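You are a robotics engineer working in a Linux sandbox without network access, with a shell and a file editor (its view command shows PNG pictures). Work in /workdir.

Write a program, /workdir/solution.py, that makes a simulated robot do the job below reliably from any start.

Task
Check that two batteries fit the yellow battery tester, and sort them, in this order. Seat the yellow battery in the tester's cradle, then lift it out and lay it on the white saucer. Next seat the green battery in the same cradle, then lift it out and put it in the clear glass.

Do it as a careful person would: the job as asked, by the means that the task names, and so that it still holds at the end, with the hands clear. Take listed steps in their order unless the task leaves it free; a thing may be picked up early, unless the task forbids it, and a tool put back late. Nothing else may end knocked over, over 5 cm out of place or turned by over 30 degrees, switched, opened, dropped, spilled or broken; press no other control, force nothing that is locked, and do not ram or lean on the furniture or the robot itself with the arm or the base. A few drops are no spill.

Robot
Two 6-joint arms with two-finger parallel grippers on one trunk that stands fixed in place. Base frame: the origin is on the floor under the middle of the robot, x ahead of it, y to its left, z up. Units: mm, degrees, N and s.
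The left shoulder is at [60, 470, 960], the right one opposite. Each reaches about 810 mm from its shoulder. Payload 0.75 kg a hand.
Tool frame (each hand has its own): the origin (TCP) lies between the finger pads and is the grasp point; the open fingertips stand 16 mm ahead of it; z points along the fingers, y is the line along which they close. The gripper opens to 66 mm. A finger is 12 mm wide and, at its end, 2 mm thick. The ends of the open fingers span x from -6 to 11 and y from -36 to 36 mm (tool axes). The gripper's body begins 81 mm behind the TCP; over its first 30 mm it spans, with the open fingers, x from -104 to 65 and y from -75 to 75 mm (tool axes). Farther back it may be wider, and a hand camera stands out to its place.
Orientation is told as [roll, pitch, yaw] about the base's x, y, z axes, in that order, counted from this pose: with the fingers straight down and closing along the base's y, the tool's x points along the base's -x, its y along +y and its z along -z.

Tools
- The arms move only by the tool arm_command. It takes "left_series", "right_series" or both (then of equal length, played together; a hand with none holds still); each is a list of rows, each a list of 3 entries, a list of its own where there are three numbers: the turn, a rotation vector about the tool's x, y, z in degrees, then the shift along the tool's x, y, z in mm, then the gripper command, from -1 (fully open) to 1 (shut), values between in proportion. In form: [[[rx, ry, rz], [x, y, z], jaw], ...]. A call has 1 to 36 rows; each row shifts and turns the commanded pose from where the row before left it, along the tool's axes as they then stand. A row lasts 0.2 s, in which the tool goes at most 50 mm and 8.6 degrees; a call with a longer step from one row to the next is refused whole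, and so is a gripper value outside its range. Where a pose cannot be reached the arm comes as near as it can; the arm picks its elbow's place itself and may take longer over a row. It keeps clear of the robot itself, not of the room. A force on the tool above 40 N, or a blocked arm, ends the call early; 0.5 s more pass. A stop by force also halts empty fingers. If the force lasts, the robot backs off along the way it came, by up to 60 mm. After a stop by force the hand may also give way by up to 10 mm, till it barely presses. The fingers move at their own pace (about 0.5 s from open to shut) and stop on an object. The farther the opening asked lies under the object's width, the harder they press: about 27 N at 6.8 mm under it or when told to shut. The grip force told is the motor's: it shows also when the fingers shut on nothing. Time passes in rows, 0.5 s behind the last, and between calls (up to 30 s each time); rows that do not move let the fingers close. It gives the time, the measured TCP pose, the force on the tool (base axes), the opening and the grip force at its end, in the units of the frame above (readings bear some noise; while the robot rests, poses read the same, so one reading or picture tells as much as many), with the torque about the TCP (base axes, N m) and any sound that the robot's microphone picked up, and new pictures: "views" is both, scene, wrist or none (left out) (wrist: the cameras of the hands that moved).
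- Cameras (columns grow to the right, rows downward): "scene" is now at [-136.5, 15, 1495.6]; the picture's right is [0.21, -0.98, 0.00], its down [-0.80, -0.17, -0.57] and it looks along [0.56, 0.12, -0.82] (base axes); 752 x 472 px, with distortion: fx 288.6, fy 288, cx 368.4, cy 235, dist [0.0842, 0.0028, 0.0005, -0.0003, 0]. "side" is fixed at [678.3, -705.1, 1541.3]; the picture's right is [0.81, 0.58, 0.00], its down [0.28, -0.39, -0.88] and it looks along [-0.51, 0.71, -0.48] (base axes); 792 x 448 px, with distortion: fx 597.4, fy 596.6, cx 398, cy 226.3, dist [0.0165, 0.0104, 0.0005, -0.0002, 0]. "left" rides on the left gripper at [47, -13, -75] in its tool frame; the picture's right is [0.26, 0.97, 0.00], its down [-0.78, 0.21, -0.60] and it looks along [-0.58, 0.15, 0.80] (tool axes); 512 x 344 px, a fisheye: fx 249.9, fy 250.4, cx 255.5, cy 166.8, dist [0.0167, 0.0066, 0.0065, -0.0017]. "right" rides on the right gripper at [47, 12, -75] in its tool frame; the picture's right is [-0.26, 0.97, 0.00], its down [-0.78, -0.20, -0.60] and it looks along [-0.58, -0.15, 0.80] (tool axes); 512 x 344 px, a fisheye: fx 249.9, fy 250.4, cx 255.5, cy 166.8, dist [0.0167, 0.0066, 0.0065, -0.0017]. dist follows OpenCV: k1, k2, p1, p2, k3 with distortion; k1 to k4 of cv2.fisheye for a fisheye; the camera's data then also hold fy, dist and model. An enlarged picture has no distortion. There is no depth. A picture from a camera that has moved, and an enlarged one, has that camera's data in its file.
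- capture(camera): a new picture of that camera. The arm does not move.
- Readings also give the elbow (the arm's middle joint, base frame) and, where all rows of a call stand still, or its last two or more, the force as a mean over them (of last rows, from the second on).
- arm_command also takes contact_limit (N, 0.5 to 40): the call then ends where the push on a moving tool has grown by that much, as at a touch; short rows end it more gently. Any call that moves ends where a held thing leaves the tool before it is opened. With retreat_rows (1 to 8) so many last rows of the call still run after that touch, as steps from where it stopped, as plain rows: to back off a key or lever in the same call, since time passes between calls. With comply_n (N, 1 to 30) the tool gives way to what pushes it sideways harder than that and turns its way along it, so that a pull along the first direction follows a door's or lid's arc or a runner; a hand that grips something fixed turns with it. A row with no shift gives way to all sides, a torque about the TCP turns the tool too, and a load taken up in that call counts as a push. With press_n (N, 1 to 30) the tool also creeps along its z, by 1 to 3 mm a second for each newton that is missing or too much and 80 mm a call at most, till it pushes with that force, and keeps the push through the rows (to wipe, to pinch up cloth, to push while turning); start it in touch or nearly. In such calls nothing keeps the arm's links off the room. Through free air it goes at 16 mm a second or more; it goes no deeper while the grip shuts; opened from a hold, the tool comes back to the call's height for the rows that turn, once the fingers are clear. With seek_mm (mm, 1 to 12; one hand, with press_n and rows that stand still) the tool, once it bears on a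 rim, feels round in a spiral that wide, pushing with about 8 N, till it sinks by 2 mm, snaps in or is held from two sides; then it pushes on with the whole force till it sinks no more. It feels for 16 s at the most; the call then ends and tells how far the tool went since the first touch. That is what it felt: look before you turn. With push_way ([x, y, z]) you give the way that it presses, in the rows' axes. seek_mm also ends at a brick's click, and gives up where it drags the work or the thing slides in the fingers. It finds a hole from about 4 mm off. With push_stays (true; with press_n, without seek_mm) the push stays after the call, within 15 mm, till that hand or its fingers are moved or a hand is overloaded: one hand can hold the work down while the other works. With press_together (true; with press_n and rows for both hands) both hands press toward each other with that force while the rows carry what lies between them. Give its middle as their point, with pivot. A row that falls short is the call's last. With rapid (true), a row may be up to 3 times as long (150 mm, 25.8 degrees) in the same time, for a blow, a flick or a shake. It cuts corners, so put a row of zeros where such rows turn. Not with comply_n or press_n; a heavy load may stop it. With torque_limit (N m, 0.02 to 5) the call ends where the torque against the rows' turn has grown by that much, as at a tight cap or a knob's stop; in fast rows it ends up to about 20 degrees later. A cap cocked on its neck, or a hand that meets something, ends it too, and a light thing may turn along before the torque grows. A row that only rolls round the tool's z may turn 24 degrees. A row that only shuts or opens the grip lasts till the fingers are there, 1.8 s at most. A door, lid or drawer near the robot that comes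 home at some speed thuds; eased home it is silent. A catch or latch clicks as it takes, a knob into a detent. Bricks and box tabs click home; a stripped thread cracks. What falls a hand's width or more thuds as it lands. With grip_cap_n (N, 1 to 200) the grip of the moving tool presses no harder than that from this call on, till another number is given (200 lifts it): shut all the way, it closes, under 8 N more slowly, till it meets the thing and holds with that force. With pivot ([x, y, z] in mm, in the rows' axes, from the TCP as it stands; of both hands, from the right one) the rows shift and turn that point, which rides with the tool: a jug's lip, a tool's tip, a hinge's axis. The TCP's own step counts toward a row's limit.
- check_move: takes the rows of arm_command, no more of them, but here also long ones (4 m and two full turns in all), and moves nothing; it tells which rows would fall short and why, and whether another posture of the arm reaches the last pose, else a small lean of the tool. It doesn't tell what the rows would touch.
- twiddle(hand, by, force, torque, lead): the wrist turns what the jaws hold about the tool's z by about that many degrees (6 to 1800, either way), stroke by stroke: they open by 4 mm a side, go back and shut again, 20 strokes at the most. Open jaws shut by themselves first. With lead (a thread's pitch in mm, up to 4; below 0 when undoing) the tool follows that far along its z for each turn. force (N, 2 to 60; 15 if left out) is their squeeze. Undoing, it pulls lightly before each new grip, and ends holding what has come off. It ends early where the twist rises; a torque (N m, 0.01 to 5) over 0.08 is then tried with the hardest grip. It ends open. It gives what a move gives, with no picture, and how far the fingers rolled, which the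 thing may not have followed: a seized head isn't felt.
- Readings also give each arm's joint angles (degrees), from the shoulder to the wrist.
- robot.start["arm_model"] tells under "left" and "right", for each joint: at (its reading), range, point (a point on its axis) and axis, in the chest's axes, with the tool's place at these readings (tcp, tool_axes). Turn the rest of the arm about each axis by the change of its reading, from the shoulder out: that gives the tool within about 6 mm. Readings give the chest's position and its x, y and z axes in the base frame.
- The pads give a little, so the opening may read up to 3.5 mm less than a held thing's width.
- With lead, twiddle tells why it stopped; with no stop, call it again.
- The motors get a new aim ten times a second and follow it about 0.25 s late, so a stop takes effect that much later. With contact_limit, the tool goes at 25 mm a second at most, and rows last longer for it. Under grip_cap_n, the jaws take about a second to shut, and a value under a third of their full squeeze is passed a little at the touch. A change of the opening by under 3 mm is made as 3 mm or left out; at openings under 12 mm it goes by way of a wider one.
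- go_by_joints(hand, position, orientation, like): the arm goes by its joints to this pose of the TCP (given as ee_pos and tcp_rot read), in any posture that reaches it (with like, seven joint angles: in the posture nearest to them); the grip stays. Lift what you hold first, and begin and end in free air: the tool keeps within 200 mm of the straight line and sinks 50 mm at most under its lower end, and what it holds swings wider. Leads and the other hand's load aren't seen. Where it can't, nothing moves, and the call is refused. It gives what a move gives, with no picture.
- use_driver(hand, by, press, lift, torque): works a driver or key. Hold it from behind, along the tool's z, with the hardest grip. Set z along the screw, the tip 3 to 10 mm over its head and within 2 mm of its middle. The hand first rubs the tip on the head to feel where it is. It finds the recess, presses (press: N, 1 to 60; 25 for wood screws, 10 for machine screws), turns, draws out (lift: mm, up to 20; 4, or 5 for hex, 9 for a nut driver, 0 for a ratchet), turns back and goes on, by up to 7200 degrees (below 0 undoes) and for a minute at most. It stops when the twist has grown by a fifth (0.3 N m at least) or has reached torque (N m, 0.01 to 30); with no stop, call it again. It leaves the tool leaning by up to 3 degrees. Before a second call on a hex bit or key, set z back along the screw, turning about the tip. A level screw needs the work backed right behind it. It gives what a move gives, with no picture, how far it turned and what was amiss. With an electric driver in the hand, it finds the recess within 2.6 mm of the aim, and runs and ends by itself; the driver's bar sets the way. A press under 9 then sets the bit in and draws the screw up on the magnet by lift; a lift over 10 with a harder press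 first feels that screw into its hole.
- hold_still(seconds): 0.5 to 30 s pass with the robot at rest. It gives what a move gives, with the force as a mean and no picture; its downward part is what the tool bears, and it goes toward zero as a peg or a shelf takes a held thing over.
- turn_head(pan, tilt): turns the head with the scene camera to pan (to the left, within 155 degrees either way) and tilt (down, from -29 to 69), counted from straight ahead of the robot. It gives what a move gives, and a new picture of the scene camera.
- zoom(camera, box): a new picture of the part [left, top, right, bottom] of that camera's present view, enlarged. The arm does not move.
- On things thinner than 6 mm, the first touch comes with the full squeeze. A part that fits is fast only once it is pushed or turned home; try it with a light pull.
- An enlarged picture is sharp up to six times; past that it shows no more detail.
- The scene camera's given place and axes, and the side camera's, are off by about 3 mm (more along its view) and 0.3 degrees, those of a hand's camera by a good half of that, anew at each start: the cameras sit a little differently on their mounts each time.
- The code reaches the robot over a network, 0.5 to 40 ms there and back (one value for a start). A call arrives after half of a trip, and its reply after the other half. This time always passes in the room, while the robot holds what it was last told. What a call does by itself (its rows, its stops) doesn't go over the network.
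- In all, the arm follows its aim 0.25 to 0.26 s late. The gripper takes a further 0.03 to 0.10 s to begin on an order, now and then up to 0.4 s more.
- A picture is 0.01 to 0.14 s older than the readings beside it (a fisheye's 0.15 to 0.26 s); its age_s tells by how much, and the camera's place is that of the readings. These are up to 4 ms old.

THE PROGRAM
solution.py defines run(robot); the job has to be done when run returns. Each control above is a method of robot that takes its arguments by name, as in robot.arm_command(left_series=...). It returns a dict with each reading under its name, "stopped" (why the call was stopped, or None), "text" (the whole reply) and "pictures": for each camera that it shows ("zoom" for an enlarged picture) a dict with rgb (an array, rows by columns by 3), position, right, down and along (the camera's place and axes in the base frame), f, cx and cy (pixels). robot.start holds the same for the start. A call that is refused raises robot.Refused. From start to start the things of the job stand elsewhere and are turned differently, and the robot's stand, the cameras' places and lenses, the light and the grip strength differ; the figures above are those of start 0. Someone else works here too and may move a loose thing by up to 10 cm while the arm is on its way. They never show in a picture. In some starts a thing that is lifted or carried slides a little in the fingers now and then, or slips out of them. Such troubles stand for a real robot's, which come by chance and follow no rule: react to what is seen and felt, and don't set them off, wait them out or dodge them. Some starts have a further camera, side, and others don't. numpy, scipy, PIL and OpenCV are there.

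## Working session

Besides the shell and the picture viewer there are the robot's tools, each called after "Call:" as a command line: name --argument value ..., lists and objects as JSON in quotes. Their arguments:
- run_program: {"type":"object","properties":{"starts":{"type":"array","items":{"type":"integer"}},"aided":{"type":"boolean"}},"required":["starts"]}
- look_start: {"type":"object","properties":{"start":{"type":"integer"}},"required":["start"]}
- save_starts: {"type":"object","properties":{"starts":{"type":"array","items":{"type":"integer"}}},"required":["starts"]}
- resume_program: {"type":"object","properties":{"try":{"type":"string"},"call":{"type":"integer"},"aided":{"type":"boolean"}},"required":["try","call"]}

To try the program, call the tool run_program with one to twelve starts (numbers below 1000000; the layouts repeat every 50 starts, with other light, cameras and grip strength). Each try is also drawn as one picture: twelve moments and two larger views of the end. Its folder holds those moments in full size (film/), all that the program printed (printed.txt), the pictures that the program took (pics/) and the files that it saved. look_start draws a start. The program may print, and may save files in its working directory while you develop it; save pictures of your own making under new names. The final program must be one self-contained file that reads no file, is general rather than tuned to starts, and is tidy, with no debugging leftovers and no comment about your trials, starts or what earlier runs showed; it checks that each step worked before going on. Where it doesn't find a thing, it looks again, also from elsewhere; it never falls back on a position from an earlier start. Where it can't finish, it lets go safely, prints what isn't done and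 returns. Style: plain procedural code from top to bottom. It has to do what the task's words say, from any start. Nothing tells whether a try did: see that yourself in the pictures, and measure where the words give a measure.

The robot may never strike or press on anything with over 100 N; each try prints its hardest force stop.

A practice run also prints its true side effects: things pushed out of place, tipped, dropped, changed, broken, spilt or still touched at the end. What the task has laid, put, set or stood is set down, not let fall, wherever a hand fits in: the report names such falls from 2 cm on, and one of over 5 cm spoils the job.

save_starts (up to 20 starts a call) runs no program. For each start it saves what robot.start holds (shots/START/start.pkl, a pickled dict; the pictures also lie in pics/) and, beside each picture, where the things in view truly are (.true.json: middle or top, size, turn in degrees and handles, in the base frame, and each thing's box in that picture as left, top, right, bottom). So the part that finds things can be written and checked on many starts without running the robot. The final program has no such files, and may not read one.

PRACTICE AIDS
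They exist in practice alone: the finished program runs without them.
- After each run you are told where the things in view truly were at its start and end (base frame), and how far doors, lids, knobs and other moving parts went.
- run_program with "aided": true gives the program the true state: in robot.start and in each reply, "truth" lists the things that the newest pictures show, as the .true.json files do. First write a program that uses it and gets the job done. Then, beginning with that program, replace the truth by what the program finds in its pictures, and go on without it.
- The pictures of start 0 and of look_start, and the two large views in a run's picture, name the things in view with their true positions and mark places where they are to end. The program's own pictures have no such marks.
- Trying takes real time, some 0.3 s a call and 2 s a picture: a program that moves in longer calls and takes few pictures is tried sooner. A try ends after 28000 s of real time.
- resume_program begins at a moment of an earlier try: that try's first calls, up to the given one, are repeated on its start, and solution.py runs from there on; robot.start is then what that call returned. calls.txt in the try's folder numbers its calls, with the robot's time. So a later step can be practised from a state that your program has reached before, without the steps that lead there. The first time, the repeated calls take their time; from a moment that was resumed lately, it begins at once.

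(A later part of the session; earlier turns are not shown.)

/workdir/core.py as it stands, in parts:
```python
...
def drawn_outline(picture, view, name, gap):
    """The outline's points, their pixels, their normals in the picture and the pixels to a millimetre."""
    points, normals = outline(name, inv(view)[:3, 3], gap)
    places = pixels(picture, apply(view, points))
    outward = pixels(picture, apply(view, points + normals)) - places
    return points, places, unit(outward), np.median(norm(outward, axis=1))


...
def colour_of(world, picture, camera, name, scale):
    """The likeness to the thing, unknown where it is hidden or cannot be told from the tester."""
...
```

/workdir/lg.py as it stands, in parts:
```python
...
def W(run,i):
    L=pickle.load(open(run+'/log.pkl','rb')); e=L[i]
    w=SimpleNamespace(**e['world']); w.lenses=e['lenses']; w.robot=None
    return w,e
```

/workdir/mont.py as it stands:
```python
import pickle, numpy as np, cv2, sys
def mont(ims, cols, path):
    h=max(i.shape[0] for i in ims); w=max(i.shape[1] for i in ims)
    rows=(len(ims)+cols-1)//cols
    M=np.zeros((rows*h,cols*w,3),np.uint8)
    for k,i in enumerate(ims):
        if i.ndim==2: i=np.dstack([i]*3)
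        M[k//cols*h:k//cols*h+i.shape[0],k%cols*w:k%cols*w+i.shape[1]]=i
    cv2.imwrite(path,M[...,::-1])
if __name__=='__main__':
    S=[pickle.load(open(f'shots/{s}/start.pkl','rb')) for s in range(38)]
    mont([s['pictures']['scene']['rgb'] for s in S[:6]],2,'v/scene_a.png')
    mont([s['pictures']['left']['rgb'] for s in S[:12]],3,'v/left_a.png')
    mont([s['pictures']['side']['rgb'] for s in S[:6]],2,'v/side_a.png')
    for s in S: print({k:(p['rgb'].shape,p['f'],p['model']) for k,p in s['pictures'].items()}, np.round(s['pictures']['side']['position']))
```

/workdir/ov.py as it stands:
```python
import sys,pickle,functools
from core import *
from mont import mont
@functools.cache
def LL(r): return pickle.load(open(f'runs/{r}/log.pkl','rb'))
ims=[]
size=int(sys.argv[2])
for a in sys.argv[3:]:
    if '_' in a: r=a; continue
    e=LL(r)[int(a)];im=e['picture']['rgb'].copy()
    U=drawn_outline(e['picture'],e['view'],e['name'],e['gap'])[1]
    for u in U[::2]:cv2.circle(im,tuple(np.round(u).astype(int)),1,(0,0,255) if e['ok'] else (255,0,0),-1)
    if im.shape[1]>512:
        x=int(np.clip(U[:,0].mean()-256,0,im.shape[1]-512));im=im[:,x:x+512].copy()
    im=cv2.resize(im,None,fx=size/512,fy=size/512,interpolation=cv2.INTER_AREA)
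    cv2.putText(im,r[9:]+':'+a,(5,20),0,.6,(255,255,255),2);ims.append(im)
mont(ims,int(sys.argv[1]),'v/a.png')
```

```bash
cd /workdir && cat runs/016_start111/printed.txt | tail -30; grep -v '^    J' runs/016_start1122/log.txt | sed -n 65,100p | cut -c1-250
```

```text
Trying again: the green battery slipped out of the fingers
Trying again: the place is out of reach
Trying again: the place is out of reach
Trying again: the place is out of reach
Trying again: the place is out of reach
Trying again: the place is out of reach
Trying again: the place is out of reach
Trying again: the place is out of reach
Trying again: the place is out of reach
Trying again: the place is out of reach
Trying again: the place is out of reach
Trying again: the place is out of reach
Trying again: the place is out of reach
Not done: taking the green battery to the glass.

  M30 scene saucer ok share 1.00 chi 1 d [ 2.4 -0.9 -3.7 -0.1 -0.2  0. ] at [ 276.3 -146.1  880. ] err 
  M31 scene glass ok share 0.92 chi 1 d [ 1.5  0.8 -2.   0.4 -0.5  0. ] at [345.7 276.  880. ] err 
>> lay_on_saucer ['left', 'yellow battery'] call 50
  choose left [ 17. -47. -87.] [ 71.   41.1  61.6  -0.3  47.3 -88.9] reach 548
>> travel ['left'] call 50
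  go [351.7 152.  952.7] miss [ 0.5 -0.2  1. ] tilt [-0.  -0.1 -0. ] F 10 c51
  go [ 272.9 -134.7  932.7] miss [-0.3 -0.6 -2.6] tilt [0.  0.1 0.1] F 9 c53
  M32 left saucer ok share 1.00 chi 2 d [ 0.3 -0.9 -2.5 -0.1  0.1 -0.4] at [ 276.5 -146.5  880. ] err [ 0.3 -0.3  0.2 -0.3 -0.6 -0.7]
  M33 left yellow battery FAIL share 0.32 chi 9 d [-2.4  0.1  2.4 -0.   3.4 -1.3] at [ 2.8  0.  14.6] err [ 0.3 -0.3  0.2 -0.3 -0.6 -0.7]
  M34 left yellow battery ok share 0.55 chi 32 d [12.3  1.3  8.5 -0.1 18.1 -3.6] at [15.7  0.8 21.8] err [ 0.3 -0.3  0.2 -0.3 -0.6 -0.7]
  go [ 273.1 -134.7  918.4] miss [ 0.  -0.2  3.4] tilt [-1.2  0.1 -0.1] F 12 c56
  go [ 273.1 -134.7  908.4] miss [-0.   0.3 -1. ] tilt [-0.9  0.  -0.1] F 8 c57
>> let_go ['left', 'yellow battery', 20.5] call 57
   RELEASE mid [ 286.5 -136.2  901.3] low 888.7 axis [83. 51. 23.] toolz [ 17. -48. -86.]
  gap 20.5 -> 20.7 F 0.0
  go [ 273.  -134.5  944.1] miss [ 1.  -0.2 -0.6] tilt [-2.7 -0.4 -0.3] F 24 c59
>> sort_battery ['left', 'yellow battery', 'saucer'] call 59
  M35 scene saucer ok share 0.93 chi 0 d [ 1.2 -0.2 -1.8  0.1 -0.1  0. ] at [ 276.6 -146.3  880. ] err 
  M36 scene tester FAIL share 0.16 chi 1 d [-4.2  1.2 -0.1  0.  -0.   0. ] at [352.7 150.1 898.1] err 
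>> search ['scene', 'tester'] call 61
  M37 scene yellow battery FAIL share 0.00 chi 0 d [ 0.  0. -0.  0. -0.  0.] at [ 286.5 -136.2  891.9] err 
  M38 left yellow battery ok share 0.96 chi 19 d [-14.4   4.2  -4.3   0.2   0.  -11.4] at [ 274.8 -138.4  891.8] err [ 0.1 -0.5  0.2 -0.3 -0.6 -0.7]
>> sort_battery ['left', 'green battery', 'glass'] call 64
  M39 scene tester FAIL share 0.17 chi 1 d [-4.2  1.2 -0.1  0.  -0.   0. ] at [353.9 151.  898.1] err 
  M40 left tester FAIL share 0.17 chi 1 d [-4.2  1.2 -0.1  0.  -0.   0. ] at [353.9 151.  898.1] err [ 0.1 -0.5  0.2 -0.3 -0.6 -0.7]
>> search ['scene', 'tester'] call 66
>> search ['left', 'tester'] call 67
  choose left [   0.    0. -100.] [ 55.2  16.5  64.1  -0.   99.4 -34.8] reach 543
>> travel ['left'] call 68
  M41 scene tester ok share 0.81 chi 0 d [-3.8 -0.1  0.5 -0.1 -0.  -0.2] at [350.4 151.  898.1] err 
  M42 scene green battery ok share 0.80 chi 1 d [ 1.7 -3.9 -4.8  0.   0.  -0.1] at [281.5 366.2 886.9] err 
  M43 scene glass ok share 0.91 chi 1 d [ 1.3  0.6 -1.6  0.3 -0.6  0. ] at [346.1 276.8 880. ] err 
>> pick ['left', 'green battery', 0] call 72
  choose left [   3.   -8. -100.] [ 22.4 -13.9 137.9   4.7  52.8 -51.6] reach 272
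  gap 27.0 -> 26.8 F 0.1
>> travel ['left'] call 73
```

```bash
cd /workdir && python ov.py 3 520 016_start1122 32 33 34 && cp v/a.png v/b.png && grep -h -E 'left (green|yellow) battery' runs/01[456]*/log.txt | grep -E 'at \[ *-?[0-9]{1,2}\.[0-9]* ' | awk '{ if ($7<0.7 || $9>8) print }' | cut -c1-150
```

```text
  M37 left yellow battery ok share 0.61 chi 6 d [-1.7  0.2  2.1 -0.   2.7 -0.6] at [ 3.8  0.1 14.7] err [ 1.6  0.  -0.2 -3.  -0.6  0.3]
  M85 left green battery ok share 0.94 chi 9 d [ 0.4  0.7  1.2 -0.   2.1 -2.8] at [16.6  0.4 25.4] err [ 0.7 -0.2 -0.3  1.3 -3.2  0.6]
  M91 left green battery ok share 0.55 chi 1 d [-0.2  0.2  1.1 -0.   0.2 -0.2] at [16.   0.7 25.6] err [ 0.7 -0.1 -0.1  1.2 -3.2  0.6]
  M38 left yellow battery ok share 0.69 chi 5 d [-2.3  0.4  1.6 -0.   1.2  0. ] at [ 3.4  0.1 14.4] err [ 1.   0.3 -0.1 -3.3  0.4 -2.6]
  M37 left yellow battery ok share 0.68 chi 4 d [-2.2  0.2  1.3 -0.   0.2  0.8] at [ 2.6  0.  14.2] err [-0.1  0.4 -0.7 -1.   1.9  0.2]
  M71 left green battery ok share 0.96 chi 11 d [-3.6 -0.2  1.3  0.  -3.   2.2] at [-9.2 -0.2 27.1] err [ 0.1  0.4 -0.5 -0.9  1.5  0.1]
  M39 left yellow battery ok share 0.56 chi 5 d [-3.  -0.2  0.6 -0.  -0.5  0.5] at [ 2.7 -0.2 14.9] err [-0.9  0.  -0.1  1.8  1.2  0.7]
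  M68 left green battery ok share 1.03 chi 24 d [-3.8 -1.   2.1  0.  -0.5  3.8] at [-10.7  -0.7  28.2] err [-1.4  0.   0.   3.1  2.9 -2.8]
  M64 left green battery ok share 0.68 chi 0 d [ 0.2 -0.1 -0.3 -0.   0.1 -0.1] at [-11.2   0.2  21.8] err [ 0.3  0.4 -0.3 -2.3  1.7  1.4]
  M33 left yellow battery ok share 0.65 chi 3 d [-2.1  0.1  1.3 -0.   0.9  0.5] at [ 1.3 -0.  14.4] err [ 1.   0.1 -0.5 -1.2 -0.7  5.1]
  M33 left yellow battery ok share 0.58 chi 4 d [-2.4 -0.1  0.8  0.   0.   1.5] at [ 1.1 -0.1 13.9] err [ 1.7  0.1 -0.2 -1.2 -2.2  3.3]
  M56 left green battery ok share 0.79 chi 12 d [ 1.4 -0.6  2.  -0.1 -0.2 -3.1] at [16.  -0.4 27.7] err [ 1.7  0.2 -0.3 -0.9 -2.4  3. ]
  M62 left green battery ok share 0.54 chi 1 d [ 0.1  0.1  0.8 -0.  -0.1  0. ] at [15.7 -0.5 28.4] err [ 1.8  0.1 -0.1 -0.9 -2.4  3. ]
  M34 left yellow battery ok share 0.68 chi 13 d [-2.2 -0.5  2.5 -0.   2.2 -2.4] at [ 2.2 -0.4 15. ] err [ 0.9 -0.  -0.3 -1.7 -0.5  1.2]
  M33 left yellow battery FAIL share 0.32 chi 9 d [-2.4  0.1  2.4 -0.   3.4 -1.3] at [ 2.8  0.  14.6] err [ 0.3 -0.3  0.2 -0.3 -0.6 -0.7]
  M34 left yellow battery ok share 0.55 chi 32 d [12.3  1.3  8.5 -0.1 18.1 -3.6] at [15.7  0.8 21.8] err [ 0.3 -0.3  0.2 -0.3 -0.6 -0.7]
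  M62 left green battery FAIL share 0.74 chi 42 d [ 6.2  2.  -3.5  0.  -2.7  1.4] at [-8.1  0.  25.9] err [-0.1 -0.   0.2 -0.1 -0.8 -1.2]
  M63 left green battery ok share 0.75 chi 35 d [10.3  2.6 -5.7  0.  -4.5  1.2] at [-12.5   1.8  35.1] err [-0.1 -0.   0.2 -0.1 -0.8 -1.1]
  M67 left green battery ok share 0.67 chi 2 d [ 1.3  0.4 -0.9  0.  -0.4  0.2] at [-13.9   2.4  37.5] err [-0.1 -0.   0.2 -0.1 -0.8 -1.1]
  M69 left green battery ok share 0.69 chi 1 d [ 0.5  0.2 -0.5  0.   0.4  0.4] at [-13.9   2.5  37.7] err [-0.1 -0.   0.2 -0.1 -0.8 -1.1]
  M71 left green battery ok share 0.69 chi 1 d [ 1.1  0.2 -0.6  0.  -0.5 -0.2] at [-14.2   2.6  38.3] err [-0.1 -0.   0.2 -0.1 -0.8 -1.1]
  M73 left green battery ok share 0.67 chi 0 d [ 0.6  0.1 -0.5  0.1  0.1  0. ] at [-14.3   2.6  38.6] err [-0.1 -0.   0.2 -0.1 -0.8 -1.1]
  M79 left green battery ok share 0.69 chi 0 d [ 0.2  0.1 -0.2  0.1  0.3 -0.1] at [-14.6   2.8  39.4] err [-0.1 -0.   0.2 -0.1 -0.8 -1.1]
  M85 left green battery ok share 0.69 chi 0 d [ 0.3 -0.  -0.2  0.   0.  -0.1] at [-14.8   2.8  39.9] err [-0.1 -0.   0.2 -0.1 -0.8 -1.1]
  M87 left green battery ok share 0.69 chi 0 d [ 0.4  0.  -0.3  0.  -0.2 -0.1] at [-14.9   2.8  40.1] err [-0.1 -0.   0.2 -0.1 -0.8 -1.2]
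  M66 left green battery ok share 0.56 chi 20 d [-1.   0.8  3.9 -0.  -1.9  0.3] at [16.9  0.1 21.9] err [-0.9  0.1 -0.1  2.3  3.2  1.1]
  M33 left yellow battery ok share 0.53 chi 3 d [-2.1 -0.4  0.7 -0.  -0.2  0.4] at [ 2.  -0.2 14.1] err [-1.4 -0.3  0.3  2.4  0.9 -1.6]
  M56 left green battery ok share 1.00 chi 15 d [ 1.5 -0.9  1.5  0.1 -4.3 -2.4] at [15.2 -0.6 26.9] err [-1.4  0.1 -0.3  2.7  0.9 -1.9]
  M33 left yellow battery ok share 0.60 chi 5 d [-0.8 -0.2  2.2 -0.   2.1 -0.3] at [ 4.3 -0.2 15.3] err [-0.7 -0.3  0.2  2.   0.   1.3]
  M57 left green battery ok share 0.98 chi 11 d [ 0.5  0.9  2.4 -0.1 -0.8  2.5] at [15.3  0.4 27.2] err [-0.8 -0.2  0.3  2.2 -0.3  1.1]
  M73 left green battery ok share 1.04 chi 20 d [ 0.6 -0.5  3.   0.  -2.1 -1.9] at [14.2  0.8 29.1] err [-0.9 -0.3  0.3  2.4 -0.5  1.3]
  M75 left green battery ok share 1.04 chi 9 d [ 0.8 -0.3  2.1  0.  -1.7 -1.3] at [14.1  0.7 29.9] err [-0.9 -0.3  0.3  2.5 -0.4  1.3]
  M60 left green battery ok share 0.98 chi 23 d [ 0.7  1.5  2.  -0.   2.3  3.9] at [16.1  0.8 27.1] err [-0.7 -0.7  0.6  4.6 -1.  -0.4]
  M61 left green battery ok share 1.00 chi 14 d [-4.2  0.1  2.5  0.  -2.1  1.7] at [-8.8 -0.  27.5] err [ 0.7  0.6 -0.3 -3.5  2.   2. ]
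  M58 left green battery ok share 0.73 chi 9 d [-4.   0.4  1.9  0.  -1.5  0.2] at [-9.3  0.1 27.3] err [ 1.2  0.3 -0.2 -3.6 -0.8 -0.5]
  M33 left yellow battery ok share 0.60 chi 3 d [-2.  -0.3  0.9 -0.  -0.6  0.5] at [ 1.5 -0.2 13.8] err [-0.4 -0.1 -0.1  1.1  2.  -3.2]
  M47 left green battery ok share 0.69 chi 2 d [-1.9  0.1  0.7 -0.  -0.1  0.4] at [ 2.7 -0.  11. ] err [-0.4 -0.1  0.   1.2  2.  -3.3]
  M59 left green battery ok share 0.60 chi 9 d [ 0.4  1.   1.1 -0.  -0.1 -1.7] at [15.8  0.7 27.1] err [-0.5 -0.2  0.   1.3  2.  -3.3]
  M63 left green battery ok share 0.52 chi 1 d [ 0.2 -0.1  0.7 -0.   0.4  0.7] at [15.5  0.6 27.7] err [-0.5 -0.2  0.   1.3  2.  -3.3]
  M33 left yellow battery ok share 0.61 chi 4 d [-2.5  0.3  0.5 -0.   0.4  0.7] at [ 4.4  0.1 13.9] err [ 0.4 -0.1  0.1  0.6 -1.7 -0. ]
  M63 left green battery ok share 0.50 chi 1 d [-0.2  0.2  1.1 -0.   0.1 -0. ] at [19.  -0.  20.9] err [ 0.4  0.1 -0.3  0.7 -1.6 -0.2]
  M68 left green battery ok share 1.00 chi 20 d [ 0.6  1.7  1.9 -0.  -2.   1.4] at [16.   0.9 26.7] err [ 1.4  0.1 -0.2 -4.4  0.8  0.2]
```

View /workdir/v/b.png

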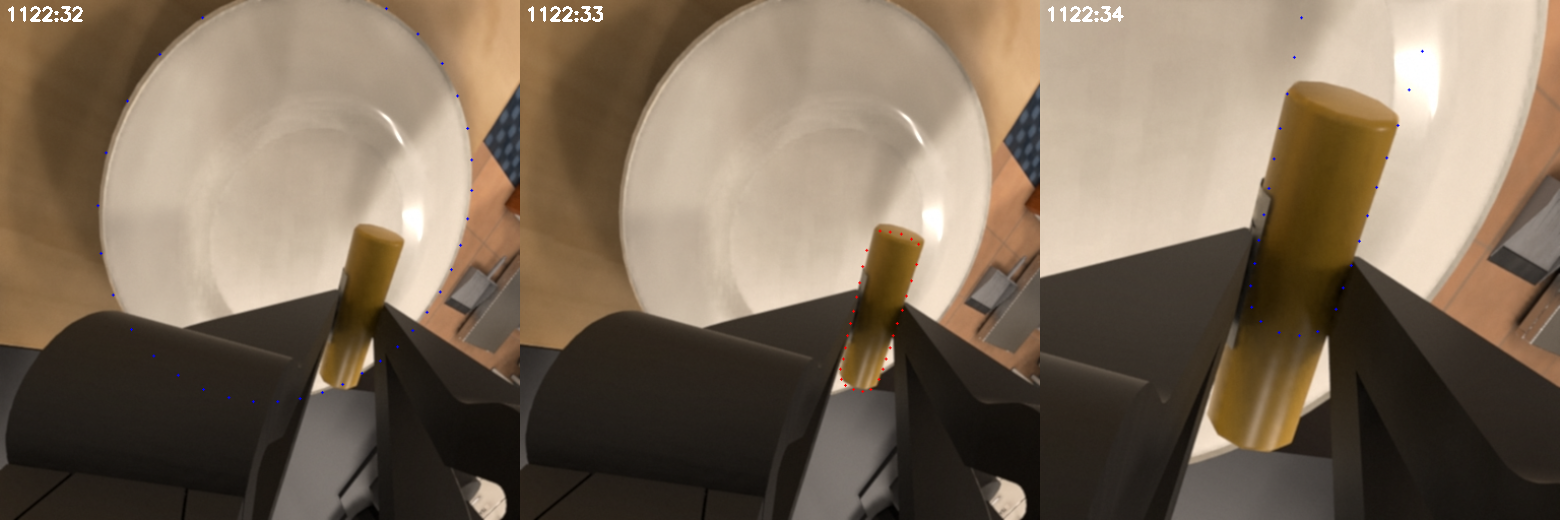

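```bash
cd /workdir && cat ov.py lg.py && python ov.py 3 520 016_start1122 62 63 87 && grep -v '^    J' runs/016_start1122/log.txt | sed -n 128,156p | cut -c1-200
```

```text
import sys,pickle,functools
from core import *
from mont import mont
@functools.cache
def LL(r): return pickle.load(open(f'runs/{r}/log.pkl','rb'))
ims=[]
size=int(sys.argv[2])
for a in sys.argv[3:]:
    if '_' in a: r=a; continue
    e=LL(r)[int(a)];im=e['picture']['rgb'].copy()
    U=drawn_outline(e['picture'],e['view'],e['name'],e['gap'])[1]
    for u in U[::2]:cv2.circle(im,tuple(np.round(u).astype(int)),1,(0,0,255) if e['ok'] else (255,0,0),-1)
    if im.shape[1]>512:
        x=int(np.clip(U[:,0].mean()-256,0,im.shape[1]-512));im=im[:,x:x+512].copy()
    im=cv2.resize(im,None,fx=size/512,fy=size/512,interpolation=cv2.INTER_AREA)
    cv2.putText(im,r[9:]+':'+a,(5,20),0,.6,(255,255,255),2);ims.append(im)
mont(ims,int(sys.argv[1]),'v/a.png')
import pickle,time,sys
from core import *
import core
np.set_printoptions(precision=2,suppress=True,linewidth=200)
def W(run,i):
    L=pickle.load(open(run+'/log.pkl','rb')); e=L[i]
    w=SimpleNamespace(**e['world']); w.lenses=e['lenses']; w.robot=None
    return w,e
  M53 scene tester ok share 0.66 chi 1 d [ 0.4  0.1 -0.6  0.2 -0.   0.5] at [351.2 150.5 898.2] err 
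  M54 scene green battery ok share 0.93 chi 0 d [-1.5  1.3 -1.4  0.  -0.   0.1] at [351.1 149.9 904.9] err 
  M55 scene glass ok share 0.88 chi 1 d [ 1.4  0.5 -1.9  0.2 -0.7  0. ] at [347.5 276.1 880. ] err 
>> pick ['left', 'green battery', 35] call 97
  choose left [ -1.  57. -82.] [ 57.3  42.6  58.2 -18.7 108.9 146.6] reach 556
>> travel ['left'] call 97
  M56 left fingers ok share 1.00 chi 1 d [ 0.   0.  -0.1 -0.1 -0.   0.2] at  err [ 0.  -0.1  0.1 -0.1 -0.8 -1.2]
  M57 left tester ok share 0.82 chi 2 d [-0.5 -0.7  0.6 -0.2 -0.  -0.4] at [351.  150.4 898.2] err [-0.1 -0.1  0.2 -0.1 -0.8 -1.2]
  go [351.2 132.8 921.1] miss [-1.2 -0.7  1.5] tilt [0.5 0.5 0.1] F 24 c100
  M58 left fingers ok share 0.92 chi 0 d [ 0.   0.  -0.  -0.   0.   0.1] at  err [-0.1 -0.1  0.2 -0.1 -0.8 -1.2]
  M59 left tester ok share 0.74 chi 1 d [-0.1 -0.5  0.2 -0.1  0.  -0.1] at [351.  150.4 898.2] err [-0.1 -0.   0.2 -0.1 -0.8 -1.2]
  go [351.2 132.7 919.5] miss [-0.3  0.9 -2. ] tilt [0.7 0.6 0.1] F 18 c102
  go [351.2 132.7 921.5] miss [-0.7  0.2 -0.1] tilt [ 0.5  0.6 -0. ] F 6 c103
  go [351.2 132.7 906.1] miss [-0.7  0.6 -3.6] tilt [-0.3 -0.3 -0.5] F 25 c104
  gap 0 -> 12.7 F 30.3
  go [352.4 132.4 939.7] miss [1.  1.7 0.1] tilt [2.2 2.1 0. ] F 21 c106
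  M60 scene glass FAIL share 0.49 chi 0 d [-0.1  0.3 -1.2  0.1 -0.2  0. ] at [347.5 276.1 880. ] err 
>> search ['scene', 'glass'] call 107
  M61 scene glass FAIL share 0.49 chi 0 d [ 2.1  0.4 -1.2  0.1 -0.1  0. ] at [345. 276. 880.] err 
>> put_in_glass ['left', 'green battery'] call 109
  M62 left green battery FAIL share 0.74 chi 42 d [ 6.2  2.  -3.5  0.  -2.7  1.4] at [-8.1  0.  25.9] err [-0.1 -0.   0.2 -0.1 -0.8 -1.2]
  M63 left green battery ok share 0.75 chi 35 d [10.3  2.6 -5.7  0.  -4.5  1.2] at [-12.5   1.8  35.1] err [-0.1 -0.   0.2 -0.1 -0.8 -1.1]
  choose left [ 13. -22. -97.] [ 30.3  -5.8 118.    9.   55.  145.9] reach 361
>> travel ['left'] call 111
  !! call 112 151.2 None ['left hand out of reach, approached as far as the arm can: row 7 (row 7: joint 5 at its end (1 is at the shoulder); short by 7.0 mm and 0.0 degrees)'] [349.6, 128.9, 1032.9] 
Trying again: out of reach
>> recover ['left'] call 112
>> sort_battery ['left', 'green battery', 'glass'] call 112
  M64 scene glass ok share 0.82 chi 1 d [ 1.5  0.7 -2.4  0.  -0.5  0. ] at [347.2 275.8 880. ] err 
```

View /workdir/v/a.png

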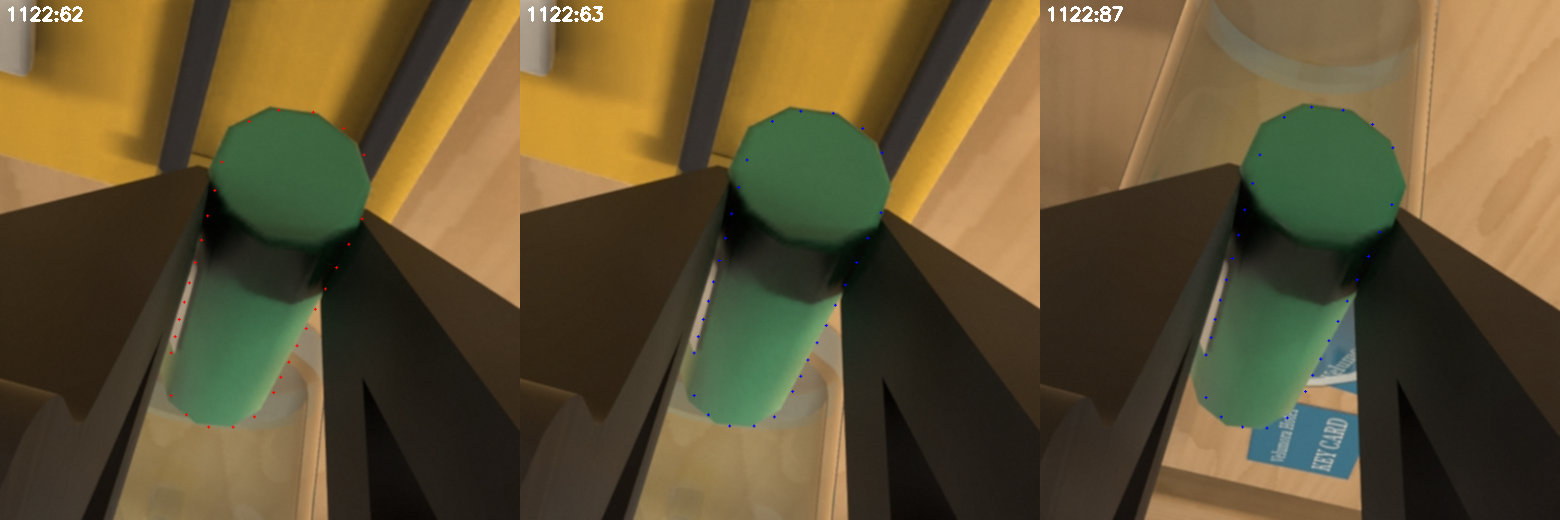

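```bash
cd /workdir && cat > t1.py <<'E'
from lg import *
from mont import mont
ims=[]
for run,i in (('016_start1122',33),('016_start1122',34),('016_start1122',62)):
    w,e=W('runs/'+run,i)
    sc=drawn_outline(e['picture'],e['expected'],e['name'],e['gap'])[3]
    c=colour_of(w,e['picture'],e['camera'],e['name'],sc)
    im=np.dstack([np.nan_to_num(c,nan=.5)*230,np.nan_to_num(c)*230,np.nan_to_num(c)*230]).clip(0,255).astype(np.uint8)
    U=drawn_outline(e['picture'],e['expected'],e['name'],e['gap'])[1]
    for u in U:cv2.circle(im,tuple(np.round(u).astype(int)),1,(0,0,255),-1)
    ims.append(im);print(sc)
    if i==34:
        for p in ((300,130),(290,200),(270,280),(240,370),(215,410),(250,420),(150,150)): print(p,e['picture']['rgb'][p[1],p[0]])
mont(ims,3,'v/a.png')
E
python t1.py
```

```text
3.371969042503405
7.554739710382062
(300, 130) [97 70 19]
(290, 200) [97 70 18]
(270, 280) [60 43  6]
(240, 370) [109  83  41]
(215, 410) [157 131 101]
(250, 420) [189 143  72]
(150, 150) [207 189 168]
9.638737276490264
```

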